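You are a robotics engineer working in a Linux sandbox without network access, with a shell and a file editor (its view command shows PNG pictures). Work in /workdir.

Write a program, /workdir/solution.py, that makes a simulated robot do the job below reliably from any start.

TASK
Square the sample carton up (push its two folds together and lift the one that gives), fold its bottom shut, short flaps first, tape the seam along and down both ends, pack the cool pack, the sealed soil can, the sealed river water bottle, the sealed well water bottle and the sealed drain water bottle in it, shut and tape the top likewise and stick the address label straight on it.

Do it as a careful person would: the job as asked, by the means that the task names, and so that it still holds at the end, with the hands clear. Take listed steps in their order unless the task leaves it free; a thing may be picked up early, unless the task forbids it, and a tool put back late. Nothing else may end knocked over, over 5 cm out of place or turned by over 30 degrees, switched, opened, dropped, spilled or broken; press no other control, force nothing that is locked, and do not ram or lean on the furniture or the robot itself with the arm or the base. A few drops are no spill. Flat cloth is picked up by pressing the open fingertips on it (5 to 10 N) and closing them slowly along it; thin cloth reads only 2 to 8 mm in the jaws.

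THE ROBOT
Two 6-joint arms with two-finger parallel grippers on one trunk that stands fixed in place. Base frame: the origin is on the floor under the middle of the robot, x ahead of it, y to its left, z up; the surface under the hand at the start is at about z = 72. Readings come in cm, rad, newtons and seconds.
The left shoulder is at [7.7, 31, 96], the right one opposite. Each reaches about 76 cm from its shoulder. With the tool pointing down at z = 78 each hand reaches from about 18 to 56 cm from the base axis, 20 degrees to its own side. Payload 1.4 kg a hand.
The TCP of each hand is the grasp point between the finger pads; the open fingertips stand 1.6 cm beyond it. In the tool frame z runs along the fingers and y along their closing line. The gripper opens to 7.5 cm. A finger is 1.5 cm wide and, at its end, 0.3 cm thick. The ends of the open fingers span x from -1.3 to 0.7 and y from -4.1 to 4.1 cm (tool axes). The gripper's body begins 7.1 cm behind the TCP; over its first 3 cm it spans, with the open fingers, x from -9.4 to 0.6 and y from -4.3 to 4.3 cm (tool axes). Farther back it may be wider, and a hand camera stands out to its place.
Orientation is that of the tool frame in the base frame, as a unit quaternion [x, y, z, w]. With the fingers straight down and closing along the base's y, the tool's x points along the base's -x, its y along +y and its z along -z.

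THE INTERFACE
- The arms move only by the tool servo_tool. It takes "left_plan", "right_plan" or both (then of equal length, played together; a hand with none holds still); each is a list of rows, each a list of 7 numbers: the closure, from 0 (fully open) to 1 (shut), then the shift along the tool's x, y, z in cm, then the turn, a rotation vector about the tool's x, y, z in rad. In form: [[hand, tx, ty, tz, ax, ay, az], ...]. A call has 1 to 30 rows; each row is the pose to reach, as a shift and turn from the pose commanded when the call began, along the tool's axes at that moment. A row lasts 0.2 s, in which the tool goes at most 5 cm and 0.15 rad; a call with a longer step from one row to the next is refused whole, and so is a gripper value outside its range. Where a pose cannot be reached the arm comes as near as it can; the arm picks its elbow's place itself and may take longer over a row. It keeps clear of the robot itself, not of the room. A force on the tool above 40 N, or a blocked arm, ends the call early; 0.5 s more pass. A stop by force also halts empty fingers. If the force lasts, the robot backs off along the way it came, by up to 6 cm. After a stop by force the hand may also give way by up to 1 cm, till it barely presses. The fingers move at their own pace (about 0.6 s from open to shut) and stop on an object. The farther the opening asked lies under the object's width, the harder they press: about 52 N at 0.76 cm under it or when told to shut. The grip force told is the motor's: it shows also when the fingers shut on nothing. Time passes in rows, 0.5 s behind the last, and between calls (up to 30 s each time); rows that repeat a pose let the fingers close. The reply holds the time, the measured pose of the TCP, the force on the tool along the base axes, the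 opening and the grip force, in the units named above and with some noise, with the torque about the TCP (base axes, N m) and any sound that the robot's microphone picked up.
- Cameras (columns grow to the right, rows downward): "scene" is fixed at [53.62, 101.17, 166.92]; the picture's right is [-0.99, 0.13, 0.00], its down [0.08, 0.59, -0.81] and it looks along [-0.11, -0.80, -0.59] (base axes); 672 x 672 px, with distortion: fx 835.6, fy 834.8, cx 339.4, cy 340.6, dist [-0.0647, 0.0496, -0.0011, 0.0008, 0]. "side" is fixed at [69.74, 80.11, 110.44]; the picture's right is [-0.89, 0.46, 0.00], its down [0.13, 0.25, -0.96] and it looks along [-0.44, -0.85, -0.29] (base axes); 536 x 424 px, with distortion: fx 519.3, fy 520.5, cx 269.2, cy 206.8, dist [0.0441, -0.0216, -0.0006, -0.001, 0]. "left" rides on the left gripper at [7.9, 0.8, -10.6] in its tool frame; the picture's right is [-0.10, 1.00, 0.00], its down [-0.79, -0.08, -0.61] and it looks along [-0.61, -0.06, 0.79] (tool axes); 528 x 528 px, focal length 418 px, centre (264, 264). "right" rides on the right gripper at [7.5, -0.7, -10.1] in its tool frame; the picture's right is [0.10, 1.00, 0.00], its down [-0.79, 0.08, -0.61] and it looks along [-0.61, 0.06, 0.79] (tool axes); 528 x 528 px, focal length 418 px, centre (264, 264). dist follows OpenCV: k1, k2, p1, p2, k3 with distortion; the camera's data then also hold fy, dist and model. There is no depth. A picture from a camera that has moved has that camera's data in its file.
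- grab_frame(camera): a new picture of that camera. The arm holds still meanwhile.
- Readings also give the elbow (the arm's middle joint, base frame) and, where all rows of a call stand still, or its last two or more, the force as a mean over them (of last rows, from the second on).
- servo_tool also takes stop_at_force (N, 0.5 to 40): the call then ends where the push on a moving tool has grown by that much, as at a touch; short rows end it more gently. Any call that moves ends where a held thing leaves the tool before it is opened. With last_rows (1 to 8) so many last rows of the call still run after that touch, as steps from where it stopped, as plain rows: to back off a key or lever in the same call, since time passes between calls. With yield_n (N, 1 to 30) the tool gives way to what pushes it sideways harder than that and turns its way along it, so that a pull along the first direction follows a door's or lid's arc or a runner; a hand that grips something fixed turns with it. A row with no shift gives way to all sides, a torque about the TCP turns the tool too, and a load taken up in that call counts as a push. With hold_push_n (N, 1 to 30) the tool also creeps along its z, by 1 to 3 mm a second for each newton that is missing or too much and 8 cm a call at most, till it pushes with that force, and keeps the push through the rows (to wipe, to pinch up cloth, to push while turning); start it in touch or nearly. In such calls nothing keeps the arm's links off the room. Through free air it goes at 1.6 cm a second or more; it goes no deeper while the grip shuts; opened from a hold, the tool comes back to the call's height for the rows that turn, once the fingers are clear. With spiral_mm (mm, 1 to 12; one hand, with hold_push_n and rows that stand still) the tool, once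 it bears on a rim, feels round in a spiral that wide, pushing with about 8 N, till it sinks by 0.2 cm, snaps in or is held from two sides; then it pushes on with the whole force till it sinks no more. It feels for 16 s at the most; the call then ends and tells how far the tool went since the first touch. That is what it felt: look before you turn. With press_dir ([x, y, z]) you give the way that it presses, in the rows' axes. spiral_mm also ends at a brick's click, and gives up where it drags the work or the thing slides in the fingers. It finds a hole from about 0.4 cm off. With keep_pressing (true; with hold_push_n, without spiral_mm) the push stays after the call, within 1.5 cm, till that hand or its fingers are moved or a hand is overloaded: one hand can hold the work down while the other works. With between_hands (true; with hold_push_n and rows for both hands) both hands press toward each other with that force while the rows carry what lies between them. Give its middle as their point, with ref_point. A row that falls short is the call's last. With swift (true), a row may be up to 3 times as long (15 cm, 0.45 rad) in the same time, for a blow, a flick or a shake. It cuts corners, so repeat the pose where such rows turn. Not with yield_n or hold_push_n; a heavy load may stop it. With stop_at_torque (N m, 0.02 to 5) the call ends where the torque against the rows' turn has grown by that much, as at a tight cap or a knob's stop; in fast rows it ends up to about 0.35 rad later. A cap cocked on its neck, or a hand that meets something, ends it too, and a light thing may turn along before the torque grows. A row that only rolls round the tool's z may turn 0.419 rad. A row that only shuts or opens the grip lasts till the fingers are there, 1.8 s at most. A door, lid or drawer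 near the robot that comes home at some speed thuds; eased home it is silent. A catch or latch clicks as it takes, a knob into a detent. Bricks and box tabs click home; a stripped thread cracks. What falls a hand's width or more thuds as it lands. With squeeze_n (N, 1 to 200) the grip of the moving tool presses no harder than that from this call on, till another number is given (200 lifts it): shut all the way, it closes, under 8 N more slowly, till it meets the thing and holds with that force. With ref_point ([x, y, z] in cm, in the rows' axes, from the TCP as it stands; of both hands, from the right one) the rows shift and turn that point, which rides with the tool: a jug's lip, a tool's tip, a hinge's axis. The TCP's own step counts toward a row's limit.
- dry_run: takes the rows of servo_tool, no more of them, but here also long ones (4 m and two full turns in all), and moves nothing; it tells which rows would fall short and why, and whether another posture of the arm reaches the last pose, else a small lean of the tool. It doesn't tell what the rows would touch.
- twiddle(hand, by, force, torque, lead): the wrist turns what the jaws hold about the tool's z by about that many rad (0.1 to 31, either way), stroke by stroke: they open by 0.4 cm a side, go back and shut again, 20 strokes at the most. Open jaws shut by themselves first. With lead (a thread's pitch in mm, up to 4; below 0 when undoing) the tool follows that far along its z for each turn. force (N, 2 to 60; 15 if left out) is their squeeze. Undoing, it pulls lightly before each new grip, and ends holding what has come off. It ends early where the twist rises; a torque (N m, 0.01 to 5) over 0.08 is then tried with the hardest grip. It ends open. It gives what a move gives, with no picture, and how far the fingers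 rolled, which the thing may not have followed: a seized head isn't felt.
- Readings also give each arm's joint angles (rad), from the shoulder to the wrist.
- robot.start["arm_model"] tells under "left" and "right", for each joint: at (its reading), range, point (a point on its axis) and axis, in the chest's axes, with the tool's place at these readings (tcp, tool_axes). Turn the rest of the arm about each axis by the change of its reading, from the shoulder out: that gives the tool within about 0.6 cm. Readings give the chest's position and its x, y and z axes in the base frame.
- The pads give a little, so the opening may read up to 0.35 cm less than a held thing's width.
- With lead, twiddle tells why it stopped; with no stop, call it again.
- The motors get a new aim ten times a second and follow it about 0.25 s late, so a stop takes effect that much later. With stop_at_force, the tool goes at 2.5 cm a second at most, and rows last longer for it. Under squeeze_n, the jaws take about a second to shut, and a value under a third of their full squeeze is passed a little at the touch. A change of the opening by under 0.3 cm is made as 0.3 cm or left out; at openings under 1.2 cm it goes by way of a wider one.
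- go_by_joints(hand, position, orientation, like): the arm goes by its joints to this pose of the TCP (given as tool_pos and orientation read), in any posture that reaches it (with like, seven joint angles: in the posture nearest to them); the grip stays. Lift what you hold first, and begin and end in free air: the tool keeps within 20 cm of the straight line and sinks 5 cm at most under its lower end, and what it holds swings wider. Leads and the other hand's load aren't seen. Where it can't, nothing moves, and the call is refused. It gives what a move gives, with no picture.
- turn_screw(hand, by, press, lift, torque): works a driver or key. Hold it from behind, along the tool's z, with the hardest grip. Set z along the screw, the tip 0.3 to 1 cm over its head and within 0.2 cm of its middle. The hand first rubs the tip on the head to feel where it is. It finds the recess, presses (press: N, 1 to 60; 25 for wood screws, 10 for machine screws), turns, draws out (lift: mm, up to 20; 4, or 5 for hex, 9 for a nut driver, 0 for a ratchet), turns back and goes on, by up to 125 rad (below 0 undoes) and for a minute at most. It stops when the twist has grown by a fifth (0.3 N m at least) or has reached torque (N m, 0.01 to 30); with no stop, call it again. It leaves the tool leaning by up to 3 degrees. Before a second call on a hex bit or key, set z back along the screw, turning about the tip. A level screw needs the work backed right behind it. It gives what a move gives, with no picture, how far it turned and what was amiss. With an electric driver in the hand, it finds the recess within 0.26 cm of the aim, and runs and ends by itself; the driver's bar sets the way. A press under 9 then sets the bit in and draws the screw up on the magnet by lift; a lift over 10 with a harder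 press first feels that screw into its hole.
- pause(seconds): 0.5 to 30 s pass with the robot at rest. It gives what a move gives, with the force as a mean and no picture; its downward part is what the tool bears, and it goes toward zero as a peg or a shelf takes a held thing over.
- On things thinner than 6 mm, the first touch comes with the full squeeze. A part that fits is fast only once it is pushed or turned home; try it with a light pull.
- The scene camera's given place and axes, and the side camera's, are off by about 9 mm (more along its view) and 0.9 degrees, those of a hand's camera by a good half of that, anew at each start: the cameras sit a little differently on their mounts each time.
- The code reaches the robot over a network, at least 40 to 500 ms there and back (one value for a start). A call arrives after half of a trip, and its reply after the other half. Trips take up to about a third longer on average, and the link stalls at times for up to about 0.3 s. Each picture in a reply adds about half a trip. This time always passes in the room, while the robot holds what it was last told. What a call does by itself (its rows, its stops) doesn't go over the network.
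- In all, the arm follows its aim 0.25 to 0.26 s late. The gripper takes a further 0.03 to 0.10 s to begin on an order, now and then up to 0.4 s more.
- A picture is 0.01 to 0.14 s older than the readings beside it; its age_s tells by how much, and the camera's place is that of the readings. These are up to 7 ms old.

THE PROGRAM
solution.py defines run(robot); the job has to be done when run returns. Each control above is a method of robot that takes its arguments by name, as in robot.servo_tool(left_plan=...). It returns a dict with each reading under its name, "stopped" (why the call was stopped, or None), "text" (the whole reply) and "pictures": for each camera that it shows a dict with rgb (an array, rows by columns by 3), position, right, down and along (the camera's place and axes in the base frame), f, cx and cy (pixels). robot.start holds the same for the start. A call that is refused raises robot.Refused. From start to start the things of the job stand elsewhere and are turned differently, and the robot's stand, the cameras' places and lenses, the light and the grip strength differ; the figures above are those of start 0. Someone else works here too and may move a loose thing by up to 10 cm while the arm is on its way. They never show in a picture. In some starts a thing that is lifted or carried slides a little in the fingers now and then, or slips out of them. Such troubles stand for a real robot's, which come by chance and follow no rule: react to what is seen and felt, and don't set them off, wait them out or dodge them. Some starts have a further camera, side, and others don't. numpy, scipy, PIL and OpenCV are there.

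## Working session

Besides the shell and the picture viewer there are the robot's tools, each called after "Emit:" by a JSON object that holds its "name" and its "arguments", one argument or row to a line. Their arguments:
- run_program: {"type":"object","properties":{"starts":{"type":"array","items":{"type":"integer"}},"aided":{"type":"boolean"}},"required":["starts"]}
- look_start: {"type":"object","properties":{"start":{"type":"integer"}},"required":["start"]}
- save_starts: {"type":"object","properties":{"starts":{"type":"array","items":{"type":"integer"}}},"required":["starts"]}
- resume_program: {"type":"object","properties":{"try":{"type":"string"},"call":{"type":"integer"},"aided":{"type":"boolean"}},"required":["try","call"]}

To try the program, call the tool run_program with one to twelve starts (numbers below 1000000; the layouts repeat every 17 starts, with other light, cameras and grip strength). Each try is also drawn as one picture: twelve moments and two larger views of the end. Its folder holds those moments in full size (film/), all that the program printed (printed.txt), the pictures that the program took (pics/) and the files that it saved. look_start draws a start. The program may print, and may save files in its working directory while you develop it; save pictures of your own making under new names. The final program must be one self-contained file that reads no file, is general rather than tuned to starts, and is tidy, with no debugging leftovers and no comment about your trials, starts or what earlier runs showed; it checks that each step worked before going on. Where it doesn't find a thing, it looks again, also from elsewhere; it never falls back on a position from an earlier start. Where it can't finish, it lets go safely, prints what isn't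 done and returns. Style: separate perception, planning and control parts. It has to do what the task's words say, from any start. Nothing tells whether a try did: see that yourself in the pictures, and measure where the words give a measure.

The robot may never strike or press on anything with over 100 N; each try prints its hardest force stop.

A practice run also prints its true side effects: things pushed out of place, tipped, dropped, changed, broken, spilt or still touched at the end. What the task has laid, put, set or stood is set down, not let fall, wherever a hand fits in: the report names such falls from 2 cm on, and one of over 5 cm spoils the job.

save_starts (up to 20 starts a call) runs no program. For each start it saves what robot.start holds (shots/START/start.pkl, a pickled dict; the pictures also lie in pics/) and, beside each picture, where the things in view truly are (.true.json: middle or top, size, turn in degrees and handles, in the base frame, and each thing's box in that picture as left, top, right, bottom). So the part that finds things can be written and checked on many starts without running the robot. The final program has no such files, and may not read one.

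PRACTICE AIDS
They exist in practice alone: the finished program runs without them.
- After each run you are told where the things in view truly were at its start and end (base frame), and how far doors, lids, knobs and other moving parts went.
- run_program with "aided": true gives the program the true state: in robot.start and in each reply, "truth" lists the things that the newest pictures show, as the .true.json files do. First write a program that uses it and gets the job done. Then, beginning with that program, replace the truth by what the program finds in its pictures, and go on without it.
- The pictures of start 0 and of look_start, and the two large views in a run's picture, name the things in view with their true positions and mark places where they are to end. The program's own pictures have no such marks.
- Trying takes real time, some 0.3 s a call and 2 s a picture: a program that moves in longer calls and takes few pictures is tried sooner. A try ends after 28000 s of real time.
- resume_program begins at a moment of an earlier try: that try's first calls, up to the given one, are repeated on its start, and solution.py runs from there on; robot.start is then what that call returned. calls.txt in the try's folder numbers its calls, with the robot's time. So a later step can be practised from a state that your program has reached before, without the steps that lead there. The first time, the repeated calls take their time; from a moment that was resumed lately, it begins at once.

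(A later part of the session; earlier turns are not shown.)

Emit:
{"name": "run_program", "arguments": {
  "starts": [92,95,96,100,97,94,86,88,91,101,89,99],
  "aided": true
}}

```text
start 92: the program ran to its end; ended at 1989 s after 754 calls; force stops 0; side effects: none; picture: runs/142_start92/film.png
truly, at the start (base frame, cm): sample carton middle [36.3, 14.1, 72.2], turned -70.0 degrees; cool pack middle [31.0, 35.9, 73.2], turned -28.0 degrees; sample carton inside top [32.1, 12.6, 80.3], turned -70.0 degrees; sealed soil can middle [43.6, 46.7, 73.6], turned -84.0 degrees; sealed river water bottle middle [56.0, 19.3, 75.8], turned 133.0 degrees; sealed well water bottle middle [48.2, 33.5, 75.8], turned 167.0 degrees; sealed drain water bottle middle [55.4, 54.7, 75.8], turned 44.0 degrees; address label middle [58.8, 42.0, 79.5], turned -82.0 degrees; red tape gun middle [44.2, -27.6, 74.9], turned 10.0 degrees; sample carton left wall middle [35.2, 17.4, 72.8], turned to 2.0 degrees (shut 90.0, open 0.0); sample carton left top flap middle [43.4, 20.3, 72.8], turned to 0.0 degrees (shut 90.0, open 0.0); sample carton left bottom flap middle [26.9, 14.5, 72.8], turned to 0.0 degrees (shut 90.0, open 0.0); sample carton front top flap middle [45.0, 17.1, 72.2], turned to 0.0 degrees (shut 90.0, open 0.0); sample carton front bottom flap middle [27.7, 11.0, 72.2], turned to 0.0 degrees (shut 90.0, open 0.0); label feeder middle [61.4, 42.4, 75.7], turned -82.0 degrees; sample carton right bottom flap middle [34.6, -7.2, 72.5], turned to -0.0 degrees (shut 90.0, open 0.0)
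truly, at the end (base frame, cm): sample carton middle [46.9, -2.9, 77.2], turned -62.0 degrees; cool pack middle [40.4, -7.5, 73.9], turned -62.0 degrees; sample carton inside top [39.6, -6.8, 72.8], turned -62.0 degrees; sealed soil can middle [40.0, -7.5, 76.7], turned -46.0 degrees; sealed river water bottle middle [35.3, 1.1, 76.5], turned -129.0 degrees; sealed well water bottle middle [43.0, -14.6, 76.5], turned 106.0 degrees; sealed drain water bottle middle [34.9, -9.0, 76.1], turned 155.0 degrees; address label middle [42.4, -4.4, 82.5], turned -151.0 degrees
truly, parts that move: sample carton left wall turns from 90 (shut) to 0 (open) degrees: 2 at the start, 2 to 116.6 on the way, 89.8 at the end; sample carton left top flap turns from 90 (shut) to 0 (open) degrees: 0 at the start, 0 to 107.7 on the way, 89.9 at the end; sample carton left bottom flap turns from 90 (shut) to 0 (open) degrees: 0 at the start, 0 to 133 on the way, 89.7 at the end; sample carton front top flap turns from 90 (shut) to 0 (open) degrees: 0 at the start, -31.8 to 90.3 on the way, 90.2 at the end; sample carton front bottom flap turns from 90 (shut) to 0 (open) degrees: 0 at the start, -5 to 90.3 on the way, 90 at the end; sample carton right bottom flap turns from 90 (shut) to 0 (open) degrees: -0 at the start, -0.9 to 107.9 on the way, 89.7 at the end; sample carton back bottom flap turns from 90 (shut) to 0 (open) degrees: 0 at the start, -3.5 to 90.3 on the way, 90 at the end; sample carton right wall turns from 90 (shut) to 0 (open) degrees: 2 at the start, 2 to 116.6 on the way, 89.8 at the end

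start 95: the program ran to its end; ended at 2067 s after 810 calls; force stops 0; side effects: none; picture: runs/142_start95/film.png
truly, at the start (base frame, cm): sample carton middle [32.7, 1.4, 72.2], turned -129.0 degrees; cool pack middle [57.2, 12.3, 73.2], turned 104.0 degrees; sample carton inside top [29.3, 4.1, 80.3], turned -129.0 degrees; sealed soil can middle [56.0, 30.0, 73.6], turned 163.0 degrees; sealed river water bottle middle [67.8, 25.4, 75.8], turned -154.0 degrees; sealed well water bottle middle [50.9, 24.3, 75.8], turned 56.0 degrees; sealed drain water bottle middle [76.7, 12.3, 75.8], turned 37.0 degrees; address label middle [65.0, -4.1, 79.5], turned -162.0 degrees; sample carton back wall middle [22.7, -11.1, 73.1], turned to 178.0 degrees (shut 90.0, open 0.0); sample carton back bottom flap middle [15.6, -5.4, 73.1], turned to 0.0 degrees (shut 90.0, open 0.0); sample carton left wall middle [34.9, 4.1, 72.8], turned to 2.0 degrees (shut 90.0, open 0.0); sample carton back top flap middle [29.8, -16.8, 73.1], turned to 0.0 degrees (shut 90.0, open 0.0); sample carton front bottom flap middle [25.6, 7.1, 72.2], turned to 0.0 degrees (shut 90.0, open 0.0); sample carton left bottom flap middle [28.1, 9.6, 72.8], turned to 0.0 degrees (shut 90.0, open 0.0); sample carton front top flap middle [39.9, -4.4, 72.2], turned to 0.0 degrees (shut 90.0, open 0.0); sample carton right bottom flap middle [13.7, -8.4, 72.5], turned to -0.0 degrees (shut 90.0, open 0.0)
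truly, at the end (base frame, cm): sample carton middle [48.4, -7.3, 77.2], turned -59.0 degrees; cool pack middle [42.1, -11.7, 73.9], turned -58.0 degrees; sample carton inside top [41.4, -11.5, 72.8], turned -59.0 degrees; sealed soil can middle [41.4, -11.5, 76.7], turned -117.0 degrees; sealed river water bottle middle [36.5, -3.5, 76.5], turned -111.0 degrees; sealed well water bottle middle [45.9, -19.6, 76.5], turned 37.0 degrees; sealed drain water bottle middle [36.2, -14.5, 76.1], turned 172.0 degrees; address label middle [43.7, -9.3, 82.5], turned -148.0 degrees; carton leaflet middle [36.3, -51.6, 85.3], turned -135.0 degrees
truly, parts that move: sample carton back wall turns from 90 (shut) to 0 (open) degrees: 178 at the start, 55.8 to 178 on the way, 90.2 at the end; sample carton back bottom flap turns from 90 (shut) to 0 (open) degrees: 0 at the start, -4.4 to 90.3 on the way, 90 at the end; sample carton left wall turns from 90 (shut) to 0 (open) degrees: 2 at the start, 2 to 124.2 on the way, 89.8 at the end; sample carton back top flap turns from 90 (shut) to 0 (open) degrees: 0 at the start, 0 to 90.3 on the way, 89.8 at the end; sample carton front bottom flap turns from 90 (shut) to 0 (open) degrees: 0 at the start, -21.5 to 90.3 on the way, 90 at the end; sample carton left bottom flap turns from 90 (shut) to 0 (open) degrees: 0 at the start, 0 to 126.7 on the way, 89.7 at the end; sample carton front top flap turns from 90 (shut) to 0 (open) degrees: 0 at the start, -31.3 to 90.3 on the way, 90.3 at the end; sample carton right bottom flap turns from 90 (shut) to 0 (open) degrees: -0 at the start, -0 to 117.5 on the way, 89.7 at the end

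start 96: the program ran to its end; ended at 2196 s after 779 calls; force stops 0; side effects: none; picture: runs/142_start96/film.png
truly, at the start (base frame, cm): sample carton middle [24.1, -18.0, 72.2], turned -130.0 degrees; cool pack middle [38.6, -0.6, 73.2], turned -144.0 degrees; sample carton inside top [20.6, -15.1, 80.3], turned -130.0 degrees; sealed soil can middle [51.6, 17.7, 73.6], turned 56.0 degrees; sealed river water bottle middle [35.0, 6.8, 75.8], turned -157.0 degrees; sealed well water bottle middle [37.0, 16.1, 75.8], turned -50.0 degrees; sealed drain water bottle middle [48.5, -13.4, 75.8], turned 138.0 degrees; address label middle [55.1, 6.1, 79.5], turned -159.0 degrees; sample carton left top flap middle [33.0, -20.9, 72.8], turned to 0.0 degrees (shut 90.0, open 0.0); sample carton front top flap middle [31.0, -23.8, 72.2], turned to 0.0 degrees (shut 90.0, open 0.0); sample carton left wall middle [26.3, -15.3, 72.8], turned to 2.0 degrees (shut 90.0, open 0.0); sample carton back top flap middle [20.7, -36.1, 73.1], turned to 0.0 degrees (shut 90.0, open 0.0); sample carton left bottom flap middle [19.6, -9.6, 72.8], turned to 0.0 degrees (shut 90.0, open 0.0); sample carton back wall middle [13.7, -30.2, 73.1], turned to 178.0 degrees (shut 90.0, open 0.0); sample carton front bottom flap middle [17.1, -12.1, 72.2], turned to 0.0 degrees (shut 90.0, open 0.0); sample carton back bottom flap middle [6.8, -24.3, 73.1], turned to 0.0 degrees (shut 90.0, open 0.0)
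truly, at the end (base frame, cm): sample carton middle [51.8, -7.1, 77.2], turned -56.0 degrees; cool pack middle [45.8, -11.7, 73.9], turned -55.0 degrees; sample carton inside top [45.0, -11.6, 72.8], turned -56.0 degrees; sealed river water bottle middle [39.8, -4.6, 76.5], turned 106.0 degrees; sealed well water bottle middle [50.4, -19.5, 76.5], turned -89.0 degrees; sealed drain water bottle middle [40.2, -15.0, 76.1], turned 30.0 degrees; address label middle [48.0, -9.8, 82.5], turned -147.0 degrees; carton leaflet middle [24.9, -64.4, 85.3], turned -136.0 degrees
truly, parts that move: sample carton left top flap turns from 90 (shut) to 0 (open) degrees: 0 at the start, -1.4 to 104.2 on the way, 89.9 at the end; sample carton front top flap turns from 90 (shut) to 0 (open) degrees: 0 at the start, -23 to 90.3 on the way, 90.2 at the end; sample carton left wall turns from 90 (shut) to 0 (open) degrees: 2 at the start, 2 to 107.5 on the way, 89.8 at the end; sample carton back top flap turns from 90 (shut) to 0 (open) degrees: 0 at the start, -1.2 to 90.3 on the way, 89.8 at the end; sample carton left bottom flap turns from 90 (shut) to 0 (open) degrees: 0 at the start, -0.3 to 111 on the way, 89.7 at the end; sample carton back wall turns from 90 (shut) to 0 (open) degrees: 178 at the start, 72.5 to 178 on the way, 90.2 at the end; sample carton front bottom flap turns from 90 (shut) to 0 (open) degrees: 0 at the start, -14 to 90.3 on the way, 90 at the end; sample carton back bottom flap turns from 90 (shut) to 0 (open) degrees: 0 at the start, -4.2 to 90.3 on the way, 90 at the end

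start 100: the program ran to its end; ended at 1666 s after 739 calls; force stops 0; side effects: none; picture: runs/142_start100/film.png
truly, at the start (base frame, cm): sample carton middle [38.5, -16.1, 72.2], turned -67.0 degrees; cool pack middle [34.3, 7.4, 73.2], turned 65.0 degrees; sample carton inside top [34.4, -17.8, 80.3], turned -67.0 degrees; sealed soil can middle [42.1, 24.2, 73.6], turned -70.0 degrees; sealed river water bottle middle [46.1, 14.8, 75.8], turned -150.0 degrees; sealed well water bottle middle [63.7, -3.8, 75.8], turned 99.0 degrees; sealed drain water bottle middle [34.1, 22.6, 75.8], turned 4.0 degrees; address label middle [58.9, 14.7, 79.5], turned -91.0 degrees; sample carton left bottom flap middle [29.1, -16.3, 72.8], turned to 0.0 degrees (shut 90.0, open 0.0); sample carton left wall middle [37.1, -12.8, 72.8], turned to 2.0 degrees (shut 90.0, open 0.0); sample carton front bottom flap middle [30.1, -19.7, 72.2], turned to 0.0 degrees (shut 90.0, open 0.0); sample carton left top flap middle [45.2, -9.4, 72.8], turned to 0.0 degrees (shut 90.0, open 0.0); sample carton front top flap middle [46.9, -12.4, 72.2], turned to 0.0 degrees (shut 90.0, open 0.0); sample carton back bottom flap middle [36.5, -34.4, 73.1], turned to 0.0 degrees (shut 90.0, open 0.0); label feeder middle [61.5, 14.6, 75.7], turned -91.0 degrees; sample carton back wall middle [44.9, -30.7, 73.1], turned to 178.0 degrees (shut 90.0, open 0.0)
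truly, at the end (base frame, cm): sample carton middle [50.5, -14.0, 77.2], turned -61.0 degrees; cool pack middle [30.1, 19.3, 74.6], turned 3.0 degrees; sample carton inside top [43.3, -18.1, 72.8], turned -61.0 degrees; sealed soil can middle [42.1, 24.2, 73.6], turned -70.0 degrees; sealed river water bottle middle [48.0, 15.6, 75.8], turned -150.0 degrees; sealed well water bottle middle [63.7, -3.8, 75.8], turned 99.0 degrees; sealed drain water bottle middle [46.2, 29.5, 75.8], turned 5.0 degrees; address label middle [58.9, 14.7, 79.5], turned -91.0 degrees; sample carton right top flap middle [49.2, -28.4, 86.0], turned to -0.0 degrees (shut 90.0, open 0.0); sample carton back top flap middle [36.5, -22.5, 86.4], turned to 0.7 degrees (shut 90.0, open 0.0); red tape gun middle [48.2, -59.5, 74.9], turned 17.0 degrees; sample carton right wall middle [49.2, -28.4, 77.2], turned to 88.3 degrees (shut 90.0, open 0.0)
truly, parts that move: sample carton left bottom flap turns from 90 (shut) to 0 (open) degrees: 0 at the start, 0 to 141.4 on the way, 89.8 at the end; sample carton left wall turns from 90 (shut) to 0 (open) degrees: 2 at the start, 2 to 110.2 on the way, 88.3 at the end; sample carton front bottom flap turns from 90 (shut) to 0 (open) degrees: 0 at the start, -4.9 to 90.3 on the way, 90.1 at the end; sample carton left top flap turns from 90 (shut) to 0 (open) degrees: 0 at the start, -0.5 to 0 on the way, -0.4 at the end; sample carton front top flap turns from 90 (shut) to 0 (open) degrees: 0 at the start, -1.4 to 2.4 on the way, -0.7 at the end; sample carton back bottom flap turns from 90 (shut) to 0 (open) degrees: 0 at the start, -4.8 to 90.3 on the way, 90.1 at the end; sample carton back wall turns from 90 (shut) to 0 (open) degrees: 178 at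 the start, 69.8 to 178 on the way, 91.7 at the end; sample carton right bottom flap turns from 90 (shut) to 0 (open) degrees: -0 at the start, -2 to 117 on the way, 89.8 at the end

start 97: the program ran to its end; ended at 1193 s after 486 calls; force stops 1, the hardest at 40 N; side effects: none; picture: runs/142_start97/film.png
truly, at the start (base frame, cm): sample carton middle [40.5, -7.4, 72.2], turned -156.0 degrees; cool pack middle [53.7, 4.9, 73.2], turned -45.0 degrees; sample carton inside top [38.7, -3.3, 80.3], turned -156.0 degrees; sealed soil can middle [57.4, 33.5, 73.6], turned 19.0 degrees; sealed river water bottle middle [62.1, 23.0, 75.8], turned -84.0 degrees; sealed well water bottle middle [43.4, 17.2, 75.8], turned 102.0 degrees; sealed drain water bottle middle [66.7, 16.1, 75.8], turned -12.0 degrees; address label middle [69.5, 0.9, 79.5], turned -128.0 degrees; sample carton back bottom flap middle [22.2, -5.5, 73.1], turned to 0.0 degrees (shut 90.0, open 0.0); sample carton back wall middle [25.9, -13.9, 73.1], turned to 178.0 degrees (shut 90.0, open 0.0); sample carton front bottom flap middle [36.8, 0.9, 72.2], turned to 0.0 degrees (shut 90.0, open 0.0); sample carton left bottom flap middle [40.2, 2.0, 72.8], turned to 0.0 degrees (shut 90.0, open 0.0); sample carton back top flap middle [29.5, -22.2, 73.1], turned to 0.0 degrees (shut 90.0, open 0.0); sample carton left wall middle [43.7, -6.0, 72.8], turned to 2.0 degrees (shut 90.0, open 0.0); sample carton front top flap middle [44.2, -15.8, 72.2], turned to 0.0 degrees (shut 90.0, open 0.0); sample carton left top flap middle [47.2, -14.0, 72.8], turned to 0.0 degrees (shut 90.0, open 0.0)
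truly, at the end (base frame, cm): sample carton middle [34.8, -15.0, 85.1], turned -58.0 degrees; cool pack middle [60.9, -24.3, 73.2], turned 22.0 degrees; sample carton inside top [41.8, -10.7, 89.6], turned -58.0 degrees; sealed soil can middle [57.4, 33.5, 73.6], turned 19.0 degrees; sealed river water bottle middle [62.1, 23.0, 75.8], turned -84.0 degrees; sealed well water bottle middle [59.6, 40.2, 75.8], turned 103.0 degrees; sealed drain water bottle middle [66.7, 16.1, 75.8], turned -12.0 degrees; address label middle [69.5, 0.9, 79.5], turned -128.0 degrees; carton leaflet middle [39.2, -49.5, 85.3], turned -135.0 degrees; sample carton right bottom flap middle [46.0, -17.4, 90.0], turned to 87.8 degrees (shut 90.0, open 0.0); sample carton front bottom flap middle [36.9, -13.7, 93.4], turned to 37.5 degrees (shut 90.0, open 0.0); sample carton right wall middle [48.0, -20.9, 85.1], turned to 88.4 degrees (shut 90.0, open 0.0)
truly, parts that move: sample carton back bottom flap turns from 90 (shut) to 0 (open) degrees: 0 at the start, -5.2 to 76.3 on the way, 36.8 at the end; sample carton back wall turns from 90 (shut) to 0 (open) degrees: 178 at the start, 66.4 to 178 on the way, 91.6 at the end; sample carton front bottom flap turns from 90 (shut) to 0 (open) degrees: 0 at the start, -5.3 to 74.8 on the way, 37.5 at the end; sample carton left bottom flap turns from 90 (shut) to 0 (open) degrees: 0 at the start, 0 to 146.4 on the way, 87.9 at the end; sample carton back top flap turns from 90 (shut) to 0 (open) degrees: 0 at the start, 0 to 1.5 on the way, 0.5 at the end; sample carton left wall turns from 90 (shut) to 0 (open) degrees: 2 at the start, 2 to 113.6 on the way, 88.4 at the end; sample carton front top flap turns from 90 (shut) to 0 (open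) degrees: 0 at the start, -0.3 to 2 on the way, 1.8 at the end; sample carton left top flap turns from 90 (shut) to 0 (open) degrees: 0 at the start, 0 to 0.1 on the way, -0 at the end

start 94: the program ran to its end; ended at 1667 s after 687 calls; force stops 0; side effects: none; picture: runs/142_start94/film.png
truly, at the start (base frame, cm): sample carton middle [44.1, 6.8, 72.2], turned -81.0 degrees; cool pack middle [52.5, 51.9, 73.2], turned -161.0 degrees; sample carton inside top [39.7, 6.1, 80.3], turned -81.0 degrees; sealed soil can middle [40.6, 45.8, 73.6], turned -148.0 degrees; sealed river water bottle middle [35.0, 25.3, 75.8], turned 110.0 degrees; sealed well water bottle middle [45.4, 22.9, 75.8], turned 15.0 degrees; sealed drain water bottle middle [31.4, 45.3, 75.8], turned -11.0 degrees; address label middle [58.7, 37.9, 79.5], turned -81.0 degrees; sample carton left bottom flap middle [34.9, 8.8, 72.8], turned to 0.0 degrees (shut 90.0, open 0.0); sample carton front bottom flap middle [35.1, 5.3, 72.2], turned to 0.0 degrees (shut 90.0, open 0.0); sample carton back bottom flap middle [37.7, -10.5, 73.1], turned to 0.0 degrees (shut 90.0, open 0.0); sample carton left wall middle [43.5, 10.2, 72.8], turned to 2.0 degrees (shut 90.0, open 0.0); sample carton right bottom flap middle [38.6, -13.9, 72.5], turned to -0.0 degrees (shut 90.0, open 0.0); sample carton back wall middle [46.7, -9.0, 73.1], turned to 178.0 degrees (shut 90.0, open 0.0); sample carton right wall middle [47.2, -12.5, 72.5], turned to 2.0 degrees (shut 90.0, open 0.0); sample carton left top flap middle [52.2, 11.6, 72.8], turned to 0.0 degrees (shut 90.0, open 0.0)
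truly, at the end (base frame, cm): sample carton middle [51.1, -13.9, 77.2], turned -60.0 degrees; cool pack middle [44.5, -16.9, 73.9], turned -57.0 degrees; sample carton inside top [44.0, -18.0, 72.8], turned -60.0 degrees; sealed soil can middle [44.0, -16.7, 76.7], turned 54.0 degrees; sealed river water bottle middle [39.3, -9.7, 76.5], turned 92.0 degrees; sealed well water bottle middle [48.6, -25.8, 76.5], turned -11.0 degrees; sealed drain water bottle middle [38.6, -20.2, 76.1], turned 21.0 degrees; address label middle [58.7, 37.9, 79.5], turned -81.0 degrees; collection vial middle [37.8, -68.5, 77.3], turned -90.0 degrees; sample carton back top flap middle [39.7, -20.5, 84.8], turned to 52.0 degrees (shut 90.0, open 0.0); sample carton right top flap middle [47.8, -24.6, 82.1], turned to 87.3 degrees (shut 90.0, open 0.0); collection vial middle [37.8, -72.5, 77.3], turned -90.0 degrees; sample carton right wall middle [49.9, -28.1, 77.2], turned to 89.9 degrees (shut 90.0, open 0.0); collection vial middle [37.8, -76.5, 77.3], turned -90.0 degrees; sample carton back wall middle [36.9, -22.2, 77.2], turned to 90.1 degrees (shut 90.0, open 0.0)
truly, parts that move: sample carton left bottom flap turns from 90 (shut) to 0 (open) degrees: 0 at the start, 0 to 138.2 on the way, 89.7 at the end; sample carton front bottom flap turns from 90 (shut) to 0 (open) degrees: 0 at the start, -4.8 to 90.3 on the way, 90 at the end; sample carton back bottom flap turns from 90 (shut) to 0 (open) degrees: 0 at the start, -4.9 to 90.3 on the way, 90 at the end; sample carton left wall turns from 90 (shut) to 0 (open) degrees: 2 at the start, 2 to 117.7 on the way, 89.9 at the end; sample carton right bottom flap turns from 90 (shut) to 0 (open) degrees: -0 at the start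, -0.6 to 118.1 on the way, 89.7 at the end; sample carton back wall turns from 90 (shut) to 0 (open) degrees: 178 at the start, 62.3 to 178 on the way, 90.1 at the end; sample carton right wall turns from 90 (shut) to 0 (open) degrees: 2 at the start, 2 to 117.7 on the way, 89.9 at the end; sample carton left top flap turns from 90 (shut) to 0 (open) degrees: 0 at the start, 0 to 111.3 on the way, 87.4 at the end

start 86: the program ran to its end; ended at 2103 s after 920 calls; force stops 0; side effects: none; picture: runs/142_start86/film.png
truly, at the start (base frame, cm): sample carton middle [25.0, -15.9, 72.2], turned -125.0 degrees; cool pack middle [39.7, 9.2, 73.2], turned 52.0 degrees; sample carton inside top [21.4, -13.4, 80.3], turned -125.0 degrees; sealed soil can middle [53.3, 19.9, 73.6], turned -119.0 degrees; sealed river water bottle middle [32.0, 12.6, 75.8], turned 25.0 degrees; sealed well water bottle middle [35.2, -3.2, 75.8], turned 62.0 degrees; sealed drain water bottle middle [46.5, -6.7, 75.8], turned 28.0 degrees; address label middle [50.0, 6.5, 79.5], turned -146.0 degrees; sample carton left wall middle [27.0, -13.0, 72.8], turned to 2.0 degrees (shut 90.0, open 0.0); sample carton left top flap middle [34.2, -18.0, 72.8], turned to 0.0 degrees (shut 90.0, open 0.0); sample carton front top flap middle [32.6, -21.1, 72.2], turned to 0.0 degrees (shut 90.0, open 0.0); sample carton left bottom flap middle [19.8, -8.1, 72.8], turned to 0.0 degrees (shut 90.0, open 0.0); sample carton front bottom flap middle [17.5, -10.7, 72.2], turned to 0.0 degrees (shut 90.0, open 0.0); sample carton back wall middle [15.9, -29.1, 73.1], turned to 178.0 degrees (shut 90.0, open 0.0); sample carton back top flap middle [23.5, -34.3, 73.1],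 turned to 0.0 degrees (shut 90.0, open 0.0); sample carton back bottom flap middle [8.4, -23.9, 73.1], turned to 0.0 degrees (shut 90.0, open 0.0)
truly, at the end (base frame, cm): sample carton middle [48.1, -8.9, 77.2], turned -56.0 degrees; cool pack middle [41.7, -12.6, 73.9], turned 124.0 degrees; sealed soil can middle [41.6, -13.2, 76.7], turned -107.0 degrees; sealed river water bottle middle [35.8, -5.9, 76.5], turned 178.0 degrees; sealed well water bottle middle [46.0, -21.6, 76.5], turned -175.0 degrees; sealed drain water bottle middle [37.7, -16.0, 76.1], turned 159.0 degrees; address label middle [44.1, -11.1, 82.5], turned -145.0 degrees; carton leaflet middle [28.6, -58.8, 85.3], turned -135.0 degrees; sample carton right top flap middle [45.5, -19.8, 81.9], turned to 90.0 degrees (shut 90.0, open 0.0)
truly, parts that move: sample carton left wall turns from 90 (shut) to 0 (open) degrees: 2 at the start, 2 to 92.6 on the way, 89.8 at the end; sample carton left top flap turns from 90 (shut) to 0 (open) degrees: 0 at the start, 0 to 107 on the way, 90 at the end; sample carton front top flap turns from 90 (shut) to 0 (open) degrees: 0 at the start, -31 to 90.3 on the way, 90.3 at the end; sample carton left bottom flap turns from 90 (shut) to 0 (open) degrees: 0 at the start, 0 to 112.6 on the way, 89.7 at the end; sample carton front bottom flap turns from 90 (shut) to 0 (open) degrees: 0 at the start, -7.3 to 90.3 on the way, 90 at the end; sample carton back wall turns from 90 (shut) to 0 (open) degrees: 178 at the start, 87.4 to 178 on the way, 90.2 at the end; sample carton back top flap turns from 90 (shut) to 0 (open) degrees: 0 at the start, -2.2 to 90.3 on the way, 89.7 at the end; sample carton back bottom flap turns from 90 (shut) to 0 (open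) degrees: 0 at the start, -2.2 to 90.3 on the way, 90 at the end

start 88: the program ran to its end; ended at 1772 s after 748 calls; force stops 0; side effects: none; picture: runs/142_start88/film.png
truly, at the start (base frame, cm): sample carton middle [24.7, -11.0, 72.2], turned -143.0 degrees; cool pack middle [38.9, 5.0, 73.2], turned 77.0 degrees; sample carton inside top [22.0, -7.4, 80.3], turned -143.0 degrees; sealed soil can middle [51.6, 17.6, 73.6], turned -55.0 degrees; sealed river water bottle middle [50.0, -3.5, 75.8], turned 24.0 degrees; sealed well water bottle middle [56.8, 5.3, 75.8], turned -70.0 degrees; sealed drain water bottle middle [64.6, 8.0, 75.8], turned -101.0 degrees; address label middle [56.8, -11.4, 79.5], turned -133.0 degrees; sample carton left bottom flap middle [22.2, -1.9, 72.8], turned to 0.0 degrees (shut 90.0, open 0.0); sample carton left top flap middle [32.7, -15.9, 72.8], turned to 0.0 degrees (shut 90.0, open 0.0); sample carton left wall middle [27.5, -8.9, 72.8], turned to 2.0 degrees (shut 90.0, open 0.0); sample carton front top flap middle [30.1, -18.3, 72.2], turned to 0.0 degrees (shut 90.0, open 0.0); sample carton front bottom flap middle [19.2, -3.7, 72.2], turned to 0.0 degrees (shut 90.0, open 0.0); sample carton back top flap middle [17.3, -27.9, 73.1], turned to 0.0 degrees (shut 90.0, open 0.0); sample carton back wall middle [11.8, -20.6, 73.1], turned to 178.0 degrees (shut 90.0, open 0.0); sample carton back bottom flap middle [6.4, -13.3, 73.1], turned to 0.0 degrees (shut 90.0, open 0.0)
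truly, at the end (base frame, cm): sample carton middle [44.5, -10.3, 77.2], turned -58.0 degrees; cool pack middle [38.0, -14.6, 73.9], turned -55.0 degrees; sample carton inside top [37.6, -14.6, 72.8], turned -58.0 degrees; sealed soil can middle [37.4, -14.3, 76.7], turned -92.0 degrees; sealed river water bottle middle [32.1, -6.9, 76.5], turned -172.0 degrees; sealed well water bottle middle [42.2, -22.6, 76.5], turned -168.0 degrees; sealed drain water bottle middle [32.5, -17.8, 76.1], turned 50.0 degrees; address label middle [40.2, -12.2, 82.5], turned -147.0 degrees; carton leaflet middle [28.0, -60.6, 85.3], turned -135.0 degrees; sample carton right top flap middle [41.6, -21.1, 81.9], turned to 90.0 degrees (shut 90.0, open 0.0); sample carton right wall middle [43.7, -24.6, 77.2], turned to 89.9 degrees (shut 90.0, open 0.0); sample carton back top flap middle [34.1, -16.8, 82.3], turned to 89.8 degrees (shut 90.0, open 0.0)
truly, parts that move: sample carton left bottom flap turns from 90 (shut) to 0 (open) degrees: 0 at the start, 0 to 133 on the way, 89.7 at the end; sample carton left top flap turns from 90 (shut) to 0 (open) degrees: 0 at the start, -0.9 to 108.9 on the way, 90 at the end; sample carton left wall turns from 90 (shut) to 0 (open) degrees: 2 at the start, 2 to 115.1 on the way, 89.9 at the end; sample carton front top flap turns from 90 (shut) to 0 (open) degrees: 0 at the start, -26.8 to 90.3 on the way, 90.3 at the end; sample carton front bottom flap turns from 90 (shut) to 0 (open) degrees: 0 at the start, -4.4 to 90.3 on the way, 90 at the end; sample carton back top flap turns from 90 (shut) to 0 (open) degrees: 0 at the start, -1.2 to 90.3 on the way, 89.8 at the end; sample carton back wall turns from 90 (shut) to 0 (open) degrees: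 178 at the start, 64.9 to 178 on the way, 90.1 at the end; sample carton back bottom flap turns from 90 (shut) to 0 (open) degrees: 0 at the start, -2.4 to 90.3 on the way, 90 at the end

start 91: the program ran to its end; ended at 1848 s after 784 calls; force stops 0; side effects: none; picture: runs/142_start91/film.png
truly, at the start (base frame, cm): sample carton middle [51.9, -13.0, 72.2], turned -142.0 degrees; cool pack middle [50.3, 12.7, 73.2], turned 96.0 degrees; sample carton inside top [49.2, -9.5, 80.3], turned -142.0 degrees; sealed soil can middle [62.2, 18.0, 73.6], turned 123.0 degrees; sealed river water bottle middle [63.3, 3.5, 75.8], turned 104.0 degrees; sealed well water bottle middle [73.2, 6.0, 75.8], turned 29.0 degrees; sealed drain water bottle middle [73.4, 21.7, 75.8], turned -78.0 degrees; address label middle [77.9, -6.7, 79.5], turned -158.0 degrees; sample carton back bottom flap middle [33.7, -15.8, 73.1], turned to 0.0 degrees (shut 90.0, open 0.0); sample carton right bottom flap middle [31.2, -18.3, 72.5], turned to -0.0 degrees (shut 90.0, open 0.0); sample carton back wall middle [39.4, -22.9, 73.1], turned to 178.0 degrees (shut 90.0, open 0.0); sample carton front bottom flap middle [46.3, -5.9, 72.2], turned to 0.0 degrees (shut 90.0, open 0.0); sample carton left bottom flap middle [49.3, -4.0, 72.8], turned to 0.0 degrees (shut 90.0, open 0.0); sample carton back top flap middle [45.1, -30.1, 73.1], turned to 0.0 degrees (shut 90.0, open 0.0); sample carton left wall middle [54.7, -10.8, 72.8], turned to 2.0 degrees (shut 90.0, open 0.0); sample carton front top flap middle [57.6, -20.2, 72.2], turned to 0.0 degrees (shut 90.0, open 0.0)
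truly, at the end (base frame, cm): sample carton middle [46.6, -9.5, 77.2], turned -60.0 degrees; cool pack middle [40.0, -13.4, 73.9], turned 122.0 degrees; sample carton inside top [39.5, -13.6, 72.8], turned -60.0 degrees; sealed soil can middle [39.7, -13.9, 76.7], turned 164.0 degrees; sealed river water bottle middle [34.7, -6.0, 76.5], turned -150.0 degrees; sealed well water bottle middle [43.9, -22.0, 76.5], turned -88.0 degrees; sealed drain water bottle middle [34.5, -16.5, 76.1], turned -166.0 degrees; address label middle [42.0, -11.7, 82.5], turned -150.0 degrees; carton leaflet middle [46.1, -56.6, 85.3], turned -138.0 degrees; red tape gun middle [16.6, -44.9, 74.9], turned -25.0 degrees; sample carton right top flap middle [43.4, -20.2, 81.9], turned to 90.0 degrees (shut 90.0, open 0.0)
truly, parts that move: sample carton back bottom flap turns from 90 (shut) to 0 (open) degrees: 0 at the start, -5.2 to 90.3 on the way, 90 at the end; sample carton right bottom flap turns from 90 (shut) to 0 (open) degrees: -0 at the start, -2.2 to 116 on the way, 89.7 at the end; sample carton back wall turns from 90 (shut) to 0 (open) degrees: 178 at the start, 61.2 to 178 on the way, 90.2 at the end; sample carton front bottom flap turns from 90 (shut) to 0 (open) degrees: 0 at the start, -5.2 to 90.3 on the way, 90 at the end; sample carton left bottom flap turns from 90 (shut) to 0 (open) degrees: 0 at the start, 0 to 133.7 on the way, 89.7 at the end; sample carton back top flap turns from 90 (shut) to 0 (open) degrees: 0 at the start, 0 to 90.3 on the way, 89.8 at the end; sample carton left wall turns from 90 (shut) to 0 (open) degrees: 2 at the start, 2 to 118.8 on the way, 89.8 at the end; sample carton front top flap turns from 90 (shut) to 0 (open) degrees: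 0 at the start, -33.8 to 90.3 on the way, 90.3 at the end

start 101: the program ran to its end; ended at 1746 s after 744 calls; force stops 0; side effects: none; picture: runs/142_start101/film.png
truly, at the start (base frame, cm): sample carton middle [32.5, -26.8, 72.2], turned -164.0 degrees; cool pack middle [40.4, -4.4, 73.2], turned -159.0 degrees; sample carton inside top [31.3, -22.5, 80.3], turned -164.0 degrees; sealed soil can middle [58.6, 8.6, 73.6], turned -2.0 degrees; sealed river water bottle middle [53.4, -2.9, 75.8], turned -11.0 degrees; sealed well water bottle middle [48.3, 11.4, 75.8], turned 51.0 degrees; sealed drain water bottle middle [65.2, 0.4, 75.8], turned 105.0 degrees; address label middle [58.2, -15.4, 79.5], turned -120.0 degrees; sample carton left wall middle [35.9, -25.8, 72.8], turned to 2.0 degrees (shut 90.0, open 0.0); sample carton left top flap middle [38.3, -34.3, 72.8], turned to 0.0 degrees (shut 90.0, open 0.0); sample carton front top flap middle [35.0, -35.6, 72.2], turned to 0.0 degrees (shut 90.0, open 0.0); sample carton left bottom flap middle [33.6, -17.4, 72.8], turned to 0.0 degrees (shut 90.0, open 0.0); sample carton front bottom flap middle [30.1, -18.0, 72.2], turned to 0.0 degrees (shut 90.0, open 0.0); sample carton back wall middle [17.1, -31.1, 73.1], turned to 178.0 degrees (shut 90.0, open 0.0); sample carton back top flap middle [19.6, -39.9, 73.1], turned to 0.0 degrees (shut 90.0, open 0.0); sample carton back bottom flap middle [14.7, -22.3, 73.1], turned to 0.0 degrees (shut 90.0, open 0.0)
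truly, at the end (base frame, cm): sample carton middle [48.4, -15.9, 77.2], turned -64.0 degrees; cool pack middle [41.9, -18.7, 73.9], turned 120.0 degrees; sample carton inside top [41.1, -19.5, 72.8], turned -64.0 degrees; sealed soil can middle [41.7, -18.5, 76.7], turned -103.0 degrees; sealed river water bottle middle [37.0, -10.9, 76.5], turned 146.0 degrees; sealed well water bottle middle [46.3, -27.2, 76.5], turned -8.0 degrees; sealed drain water bottle middle [36.3, -21.6, 76.1], turned -88.0 degrees; address label middle [44.5, -17.1, 82.6], turned -153.0 degrees; carton leaflet middle [31.6, -71.2, 85.3], turned -135.0 degrees; sample carton back top flap middle [37.4, -21.4, 82.3], turned to 89.7 degrees (shut 90.0, open 0.0); sample carton back wall middle [33.7, -23.2, 77.2], turned to 90.2 degrees (shut 90.0, open 0.0)
truly, parts that move: sample carton left wall turns from 90 (shut) to 0 (open) degrees: 2 at the start, 2 to 113.7 on the way, 89.8 at the end; sample carton left top flap turns from 90 (shut) to 0 (open) degrees: 0 at the start, -1.3 to 105.1 on the way, 89.8 at the end; sample carton front top flap turns from 90 (shut) to 0 (open) degrees: 0 at the start, -34.2 to 90.2 on the way, 90.1 at the end; sample carton left bottom flap turns from 90 (shut) to 0 (open) degrees: 0 at the start, 0 to 138.1 on the way, 89.7 at the end; sample carton front bottom flap turns from 90 (shut) to 0 (open) degrees: 0 at the start, -4.8 to 90.3 on the way, 90 at the end; sample carton back wall turns from 90 (shut) to 0 (open) degrees: 178 at the start, 66.3 to 178 on the way, 90.2 at the end; sample carton back top flap turns from 90 (shut) to 0 (open) degrees: 0 at the start, -1.2 to 90.3 on the way, 89.7 at the end; sample carton back bottom flap turns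 from 90 (shut) to 0 (open) degrees: 0 at the start, -0.8 to 90.3 on the way, 90 at the end

start 89: the program ran to its end; ended at 1952 s after 812 calls; force stops 0; side effects: none; picture: runs/142_start89/film.png
truly, at the start (base frame, cm): sample carton middle [32.4, -5.6, 72.2], turned -122.0 degrees; cool pack middle [50.1, 14.2, 73.2], turned -134.0 degrees; sample carton inside top [28.6, -3.3, 80.3], turned -122.0 degrees; sealed soil can middle [57.4, -2.0, 73.6], turned 33.0 degrees; sealed river water bottle middle [61.7, -16.3, 75.8], turned -38.0 degrees; sealed well water bottle middle [52.5, 6.5, 75.8], turned -76.0 degrees; sealed drain water bottle middle [45.9, 20.4, 75.8], turned -93.0 degrees; address label middle [69.2, -2.7, 79.5], turned -128.0 degrees; sample carton front bottom flap middle [24.6, -0.8, 72.2], turned to 0.0 degrees (shut 90.0, open 0.0); sample carton back wall middle [23.9, -19.2, 73.1], turned to 178.0 degrees (shut 90.0, open 0.0); sample carton back bottom flap middle [16.1, -14.3, 73.1], turned to 0.0 degrees (shut 90.0, open 0.0); sample carton left wall middle [34.2, -2.7, 72.8], turned to 2.0 degrees (shut 90.0, open 0.0); sample carton left bottom flap middle [26.8, 2.0, 72.8], turned to 0.0 degrees (shut 90.0, open 0.0); sample carton front top flap middle [40.1, -10.5, 72.2], turned to 0.0 degrees (shut 90.0, open 0.0); sample carton left top flap middle [41.6, -7.3, 72.8], turned to 0.0 degrees (shut 90.0, open 0.0); sample carton back top flap middle [31.6, -24.0, 73.1], turned to 0.0 degrees (shut 90.0, open 0.0)
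truly, at the end (base frame, cm): sample carton middle [50.9, -13.3, 77.2], turned -60.0 degrees; cool pack middle [43.7, -17.8, 73.9], turned 121.0 degrees; sample carton inside top [43.9, -17.5, 72.8], turned -60.0 degrees; sealed soil can middle [45.0, -18.1, 76.7], turned -161.0 degrees; sealed river water bottle middle [38.4, -10.0, 76.5], turned 111.0 degrees; sealed well water bottle middle [47.3, -25.6, 76.5], turned 36.0 degrees; sealed drain water bottle middle [40.3, -20.8, 76.1], turned 18.0 degrees; address label middle [46.4, -15.3, 82.5], turned -149.0 degrees; carton leaflet middle [31.1, -64.2, 85.3], turned -134.0 degrees; sample carton right top flap middle [47.7, -24.1, 81.9], turned to 89.9 degrees (shut 90.0, open 0.0); sample carton back top flap middle [40.3, -19.6, 82.3], turned to 89.8 degrees (shut 90.0, open 0.0); sample carton right wall middle [49.7, -27.6, 77.2], turned to 89.8 degrees (shut 90.0, open 0.0)
truly, parts that move: sample carton front bottom flap turns from 90 (shut) to 0 (open) degrees: 0 at the start, -3.4 to 90.3 on the way, 90 at the end; sample carton back wall turns from 90 (shut) to 0 (open) degrees: 178 at the start, 61.1 to 178 on the way, 90.2 at the end; sample carton back bottom flap turns from 90 (shut) to 0 (open) degrees: 0 at the start, -5.3 to 90.3 on the way, 90 at the end; sample carton left wall turns from 90 (shut) to 0 (open) degrees: 2 at the start, 2 to 118.9 on the way, 89.8 at the end; sample carton left bottom flap turns from 90 (shut) to 0 (open) degrees: 0 at the start, 0 to 135.5 on the way, 89.7 at the end; sample carton front top flap turns from 90 (shut) to 0 (open) degrees: 0 at the start, -1.4 to 90.3 on the way, 90.2 at the end; sample carton left top flap turns from 90 (shut) to 0 (open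) degrees: 0 at the start, -0.2 to 107.3 on the way, 89.9 at the end; sample carton back top flap turns from 90 (shut) to 0 (open) degrees: 0 at the start, -0.5 to 90.3 on the way, 89.8 at the end

start 99: the program ran to its end; ended at 2202 s after 822 calls; force stops 0; side effects: none; picture: runs/142_start99/film.png
truly, at the start (base frame, cm): sample carton middle [40.2, -4.4, 72.2], turned -128.0 degrees; cool pack middle [51.7, 11.2, 73.2], turned -14.0 degrees; sample carton inside top [36.7, -1.7, 80.3], turned -128.0 degrees; sealed soil can middle [66.8, 9.0, 73.6], turned 129.0 degrees; sealed river water bottle middle [61.5, 3.1, 75.8], turned -127.0 degrees; sealed well water bottle middle [69.4, 21.5, 75.8], turned 56.0 degrees; sealed drain water bottle middle [60.2, 20.8, 75.8], turned -73.0 degrees; address label middle [67.0, -9.7, 79.5], turned -141.0 degrees; sample carton back wall middle [30.3, -17.0, 73.1], turned to 178.0 degrees (shut 90.0, open 0.0); sample carton back bottom flap middle [23.1, -11.4, 73.1], turned to 0.0 degrees (shut 90.0, open 0.0); sample carton right bottom flap middle [21.3, -14.4, 72.5], turned to -0.0 degrees (shut 90.0, open 0.0); sample carton back top flap middle [37.5, -22.7, 73.1], turned to 0.0 degrees (shut 90.0, open 0.0); sample carton front bottom flap middle [33.0, 1.2, 72.2], turned to 0.0 degrees (shut 90.0, open 0.0); sample carton left wall middle [42.3, -1.7, 72.8], turned to 2.0 degrees (shut 90.0, open 0.0); sample carton front top flap middle [47.4, -10.1, 72.2], turned to 0.0 degrees (shut 90.0, open 0.0); sample carton left bottom flap middle [35.4, 3.7, 72.8], turned to 0.0 degrees (shut 90.0, open 0.0)
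truly, at the end (base frame, cm): sample carton middle [50.5, -11.3, 77.2], turned -59.0 degrees; cool pack middle [44.3, -15.0, 73.9], turned -57.0 degrees; sample carton inside top [43.4, -15.5, 72.8], turned -59.0 degrees; sealed soil can middle [44.0, -15.0, 76.7], turned -153.0 degrees; sealed river water bottle middle [38.9, -7.2, 76.5], turned -125.0 degrees; sealed well water bottle middle [48.4, -23.6, 76.5], turned 15.0 degrees; sealed drain water bottle middle [38.6, -17.8, 76.1], turned -19.0 degrees; address label middle [46.1, -13.0, 82.5], turned -149.0 degrees; carton leaflet middle [46.8, -56.1, 85.3], turned -133.0 degrees; red tape gun middle [14.1, -47.0, 74.9], turned -33.0 degrees; sample carton right top flap middle [47.4, -22.1, 81.9], turned to 89.9 degrees (shut 90.0, open 0.0); sample carton back top flap middle [39.9, -17.7, 82.3], turned to 89.7 degrees (shut 90.0, open 0.0); sample carton right wall middle [49.4, -25.6, 77.2], turned to 89.8 degrees (shut 90.0, open 0.0)
truly, parts that move: sample carton back wall turns from 90 (shut) to 0 (open) degrees: 178 at the start, 59.9 to 178 on the way, 90.2 at the end; sample carton back bottom flap turns from 90 (shut) to 0 (open) degrees: 0 at the start, -6.3 to 90.3 on the way, 90 at the end; sample carton right bottom flap turns from 90 (shut) to 0 (open) degrees: -0 at the start, -1.3 to 114.5 on the way, 89.7 at the end; sample carton back top flap turns from 90 (shut) to 0 (open) degrees: 0 at the start, 0 to 90.3 on the way, 89.7 at the end; sample carton front bottom flap turns from 90 (shut) to 0 (open) degrees: 0 at the start, -4.3 to 90.3 on the way, 90 at the end; sample carton left wall turns from 90 (shut) to 0 (open) degrees: 2 at the start, 2 to 120.1 on the way, 89.8 at the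 end; sample carton front top flap turns from 90 (shut) to 0 (open) degrees: 0 at the start, -11.9 to 90.3 on the way, 90.2 at the end; sample carton left bottom flap turns from 90 (shut) to 0 (open) degrees: 0 at the start, 0 to 140.4 on the way, 89.7 at the end
```

```bash
cd /workdir; for r in runs/142_start*; do echo "## $r"; grep -E "Setback|Trying again|Not done|packed, taped|ABORT|MOVED|^F \[|STOP" $r/log.txt | cut -c1-170; done
```

```text
## runs/142_start100
Trying again: the cool pack is not in the fingers
Trying again: the cool pack is not in the fingers
Trying again: the cool pack is not in the fingers
Trying again: the cool pack is not in the fingers
Trying again: the cool pack is not in the fingers
Setback while trying to make room: no way to move the cool pack
F [  40.  -26. -105.] W [ 42. -18. -60.] gun [ 47.8 -57.9  20.2] [ 48.7 -56.7  11.5]
Trying again: the cool pack is not in the fingers
Trying again: the cool pack is not in the fingers
Setback while trying to pack the samples: the cool pack is not to be seen
Trying again: the cool pack is not in the fingers
Setback while trying to pack the samples: the cool pack is not to be seen
Trying again: the cool pack is not in the fingers
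Trying again: the cool pack is not in the fingers
Trying again: the cool pack is not in the fingers
Setback while trying to pack the samples: the cool pack is not to be seen
Trying again: the cool pack is not in the fingers
Trying again: the cool pack is not in the fingers
Trying again: the cool pack is not in the fingers
Trying again: the cool pack is not in the fingers
Trying again: the cool pack is not in the fingers
Trying again: the cool pack is not in the fingers
Trying again: the cool pack is not in the fingers
Setback while trying to pack the samples: no way to move the cool pack
Not done: pack the samples; fold the short top flaps; fold the long top flaps; tape the top; take the label; stick the label on; put the tape gun back
## runs/142_start101
Trying again: the river water bottle is not in the fingers
F [ 37.8 -18.  -99. ] W [ 40. -20. -60.] gun [  3.7 -57.8 324.8] [  3.7 -57.8 324.8]
The carton is packed, taped and labelled.
## runs/142_start86
F [ 37.8 -13.  -60. ] W [ 40. -14. -60.] gun [ -3.2 -51.9 345.6] [  2.1 -48.3 326.3]
#466 take_item:2703 R 32,8,82 e-0.0,0.1,0.1 a1 g0.0 STOP stopped in row 7 (right hand): the held thing left the tool; the commanded pose is now the
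Trying again: stopped in row 7 (right hand): the held thing left the tool; the commanded pose is now the measured one
#716 roll:3217 R 44,-15,104 e0.1,-0.0,-0.2 a1 g2.2 F0,0,-14 | roller 3.4,-1.3,1.7 STOP stopped in row 5 (right hand): the arm was blocked; the commanded pose is now the m
Setback while trying to tape the top: stopped in row 5 (right hand): the arm was blocked; the commanded pose is now the measured one
#734 release_gun:3147 R -8,-52,72 e1.2,-0.0,0.9 a5 g2.2 STOP the arm cannot go there
Setback while trying to tape the top: the arm cannot go there
#826 release_gun:3147 R -6,-52,72 e1.1,0.0,0.6 a4 g2.2 STOP the arm cannot go there
Setback while trying to tape the top: the arm cannot go there
The carton is packed, taped and labelled.
## runs/142_start88
F [  40.   -2. -105.] W [ 38. -16. -60.] gun [ -1.8 -51.7 351.1] [  1.  -47.7 323.8]
The carton is packed, taped and labelled.
## runs/142_start89
F [  40.  -14. -105.] W [ 42. -16. -60.] gun [  5.8 -50.6 355.5] [  8.5 -47.2 327. ]
The carton is packed, taped and labelled.
## runs/142_start91
F [ 40. -12. -99.] W [ 40. -14. -60.] gun [ 20.3 -49.2 378.4] [ 20.  -43.9 326.9]
#582 finish_long:3061 L 39,-5,85 e-0.4,2.1,-2.7 a14 g0.0 F0,0,-4 STOP stopped in row 13 (left hand): the held thing left the tool; the commanded pose is now the
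Setback while trying to fold the long top flaps: stopped in row 13 (left hand): the held thing left the tool; the commanded pose is now the measured one
The carton is packed, taped and labelled.
## runs/142_start92
F [ 44.5 -10.  -87. ] W [ 40. -12. -60.] gun [ 34.2 -34.9 -54.6] [ 44.6 -26.8  11.1]
Setback while trying to fold the long top flaps: a long flap is not in the fingers
The carton is packed, taped and labelled.
## runs/142_start94
F [  43.  -10. -111.] W [ 42. -18. -60.] gun [ 48.2 -41.9  39.9] [ 48.5 -33.1  10.2]
#572 tape_seam:3295 R 53,-32,97 e4.4,-8.4,11.0 a16 g0.0 | roller 27.7,3.4,6.3 STOP stopped in row 6 (right hand): the held thing left the tool; the commanded pose is now 
Setback while trying to tape the top: stopped in row 6 (right hand): the held thing left the tool; the commanded pose is now the measured one
Setback while trying to tape the top: the tape gun is not to be seen
Setback while trying to tape the top: the tape gun is not to be seen
Setback while trying to tape the top: the tape gun is not to be seen
Not done: tape the top; take the label; stick the label on; put the tape gun back
## runs/142_start95
F [ 41.5   0.  -99. ] W [ 40. -12. -60.] gun [ 19.6 -42.7 408.9] [ 11.7 -36.7 324.8]
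The carton is packed, taped and labelled.
## runs/142_start96
F [ 38.5 -12.  -69. ] W [ 42. -12. -60.] gun [ -4.6 -51.2 346.1] [ -4.5 -51.2 325.3]
The carton is packed, taped and labelled.
## runs/142_start97
Setback while trying to make room: no way to move the cool pack
F [ 41.5   0.  -93. ] W [ 42. -12. -60.] gun [ 20.5 -40.9 405.7] [ 10.5 -36.7 321.5]
#202 square_up:2885 R 42,3,87 e0.8,-11.2,-0.5 a8 g0.0 F0,3,-3 STOP stopped in row 15 (right hand): the force on the tool passed its limit at 40 N (the readin
Setback while trying to square the carton up: stopped in row 15 (right hand): the force on the tool passed its limit at 40 N (the readings are from after the stop); the c
Setback while trying to square the carton up: the carton has closed again
Setback while trying to tape the bottom: the tape gun cannot be taken
Setback while trying to tape the bottom: the tape gun cannot be taken
Setback while trying to tape the bottom: the tape gun cannot be taken
Setback while trying to tape the bottom: the tape gun cannot be taken
Not done: tape the bottom; turn the box over; pack the samples; fold the short top flaps; fold the long top flaps; tape the top; take the label; stick the label on; put t
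## runs/142_start99
F [ 40. -14. -93.] W [ 42. -16. -60.] gun [ 11.5 -51.9 370.7] [ 14.5 -47.5 325.9]
MOVED drain water bottle [0.4 5.3 0. ] False
#417 take_item:2703 L 66,8,82 e0.2,-0.2,-0.0 a1 g0.0 STOP stopped in row 7 (left hand): the held thing left the tool; the commanded pose is now the 
Trying again: stopped in row 7 (left hand): the held thing left the tool; the commanded pose is now the measured one
#447 take_item:2703 R 42,3,82 e0.1,0.0,-0.2 a1 g0.0 STOP stopped in row 7 (right hand): the held thing left the tool; the commanded pose is now the
Trying again: stopped in row 7 (right hand): the held thing left the tool; the commanded pose is now the measured one
The carton is packed, taped and labelled.
```

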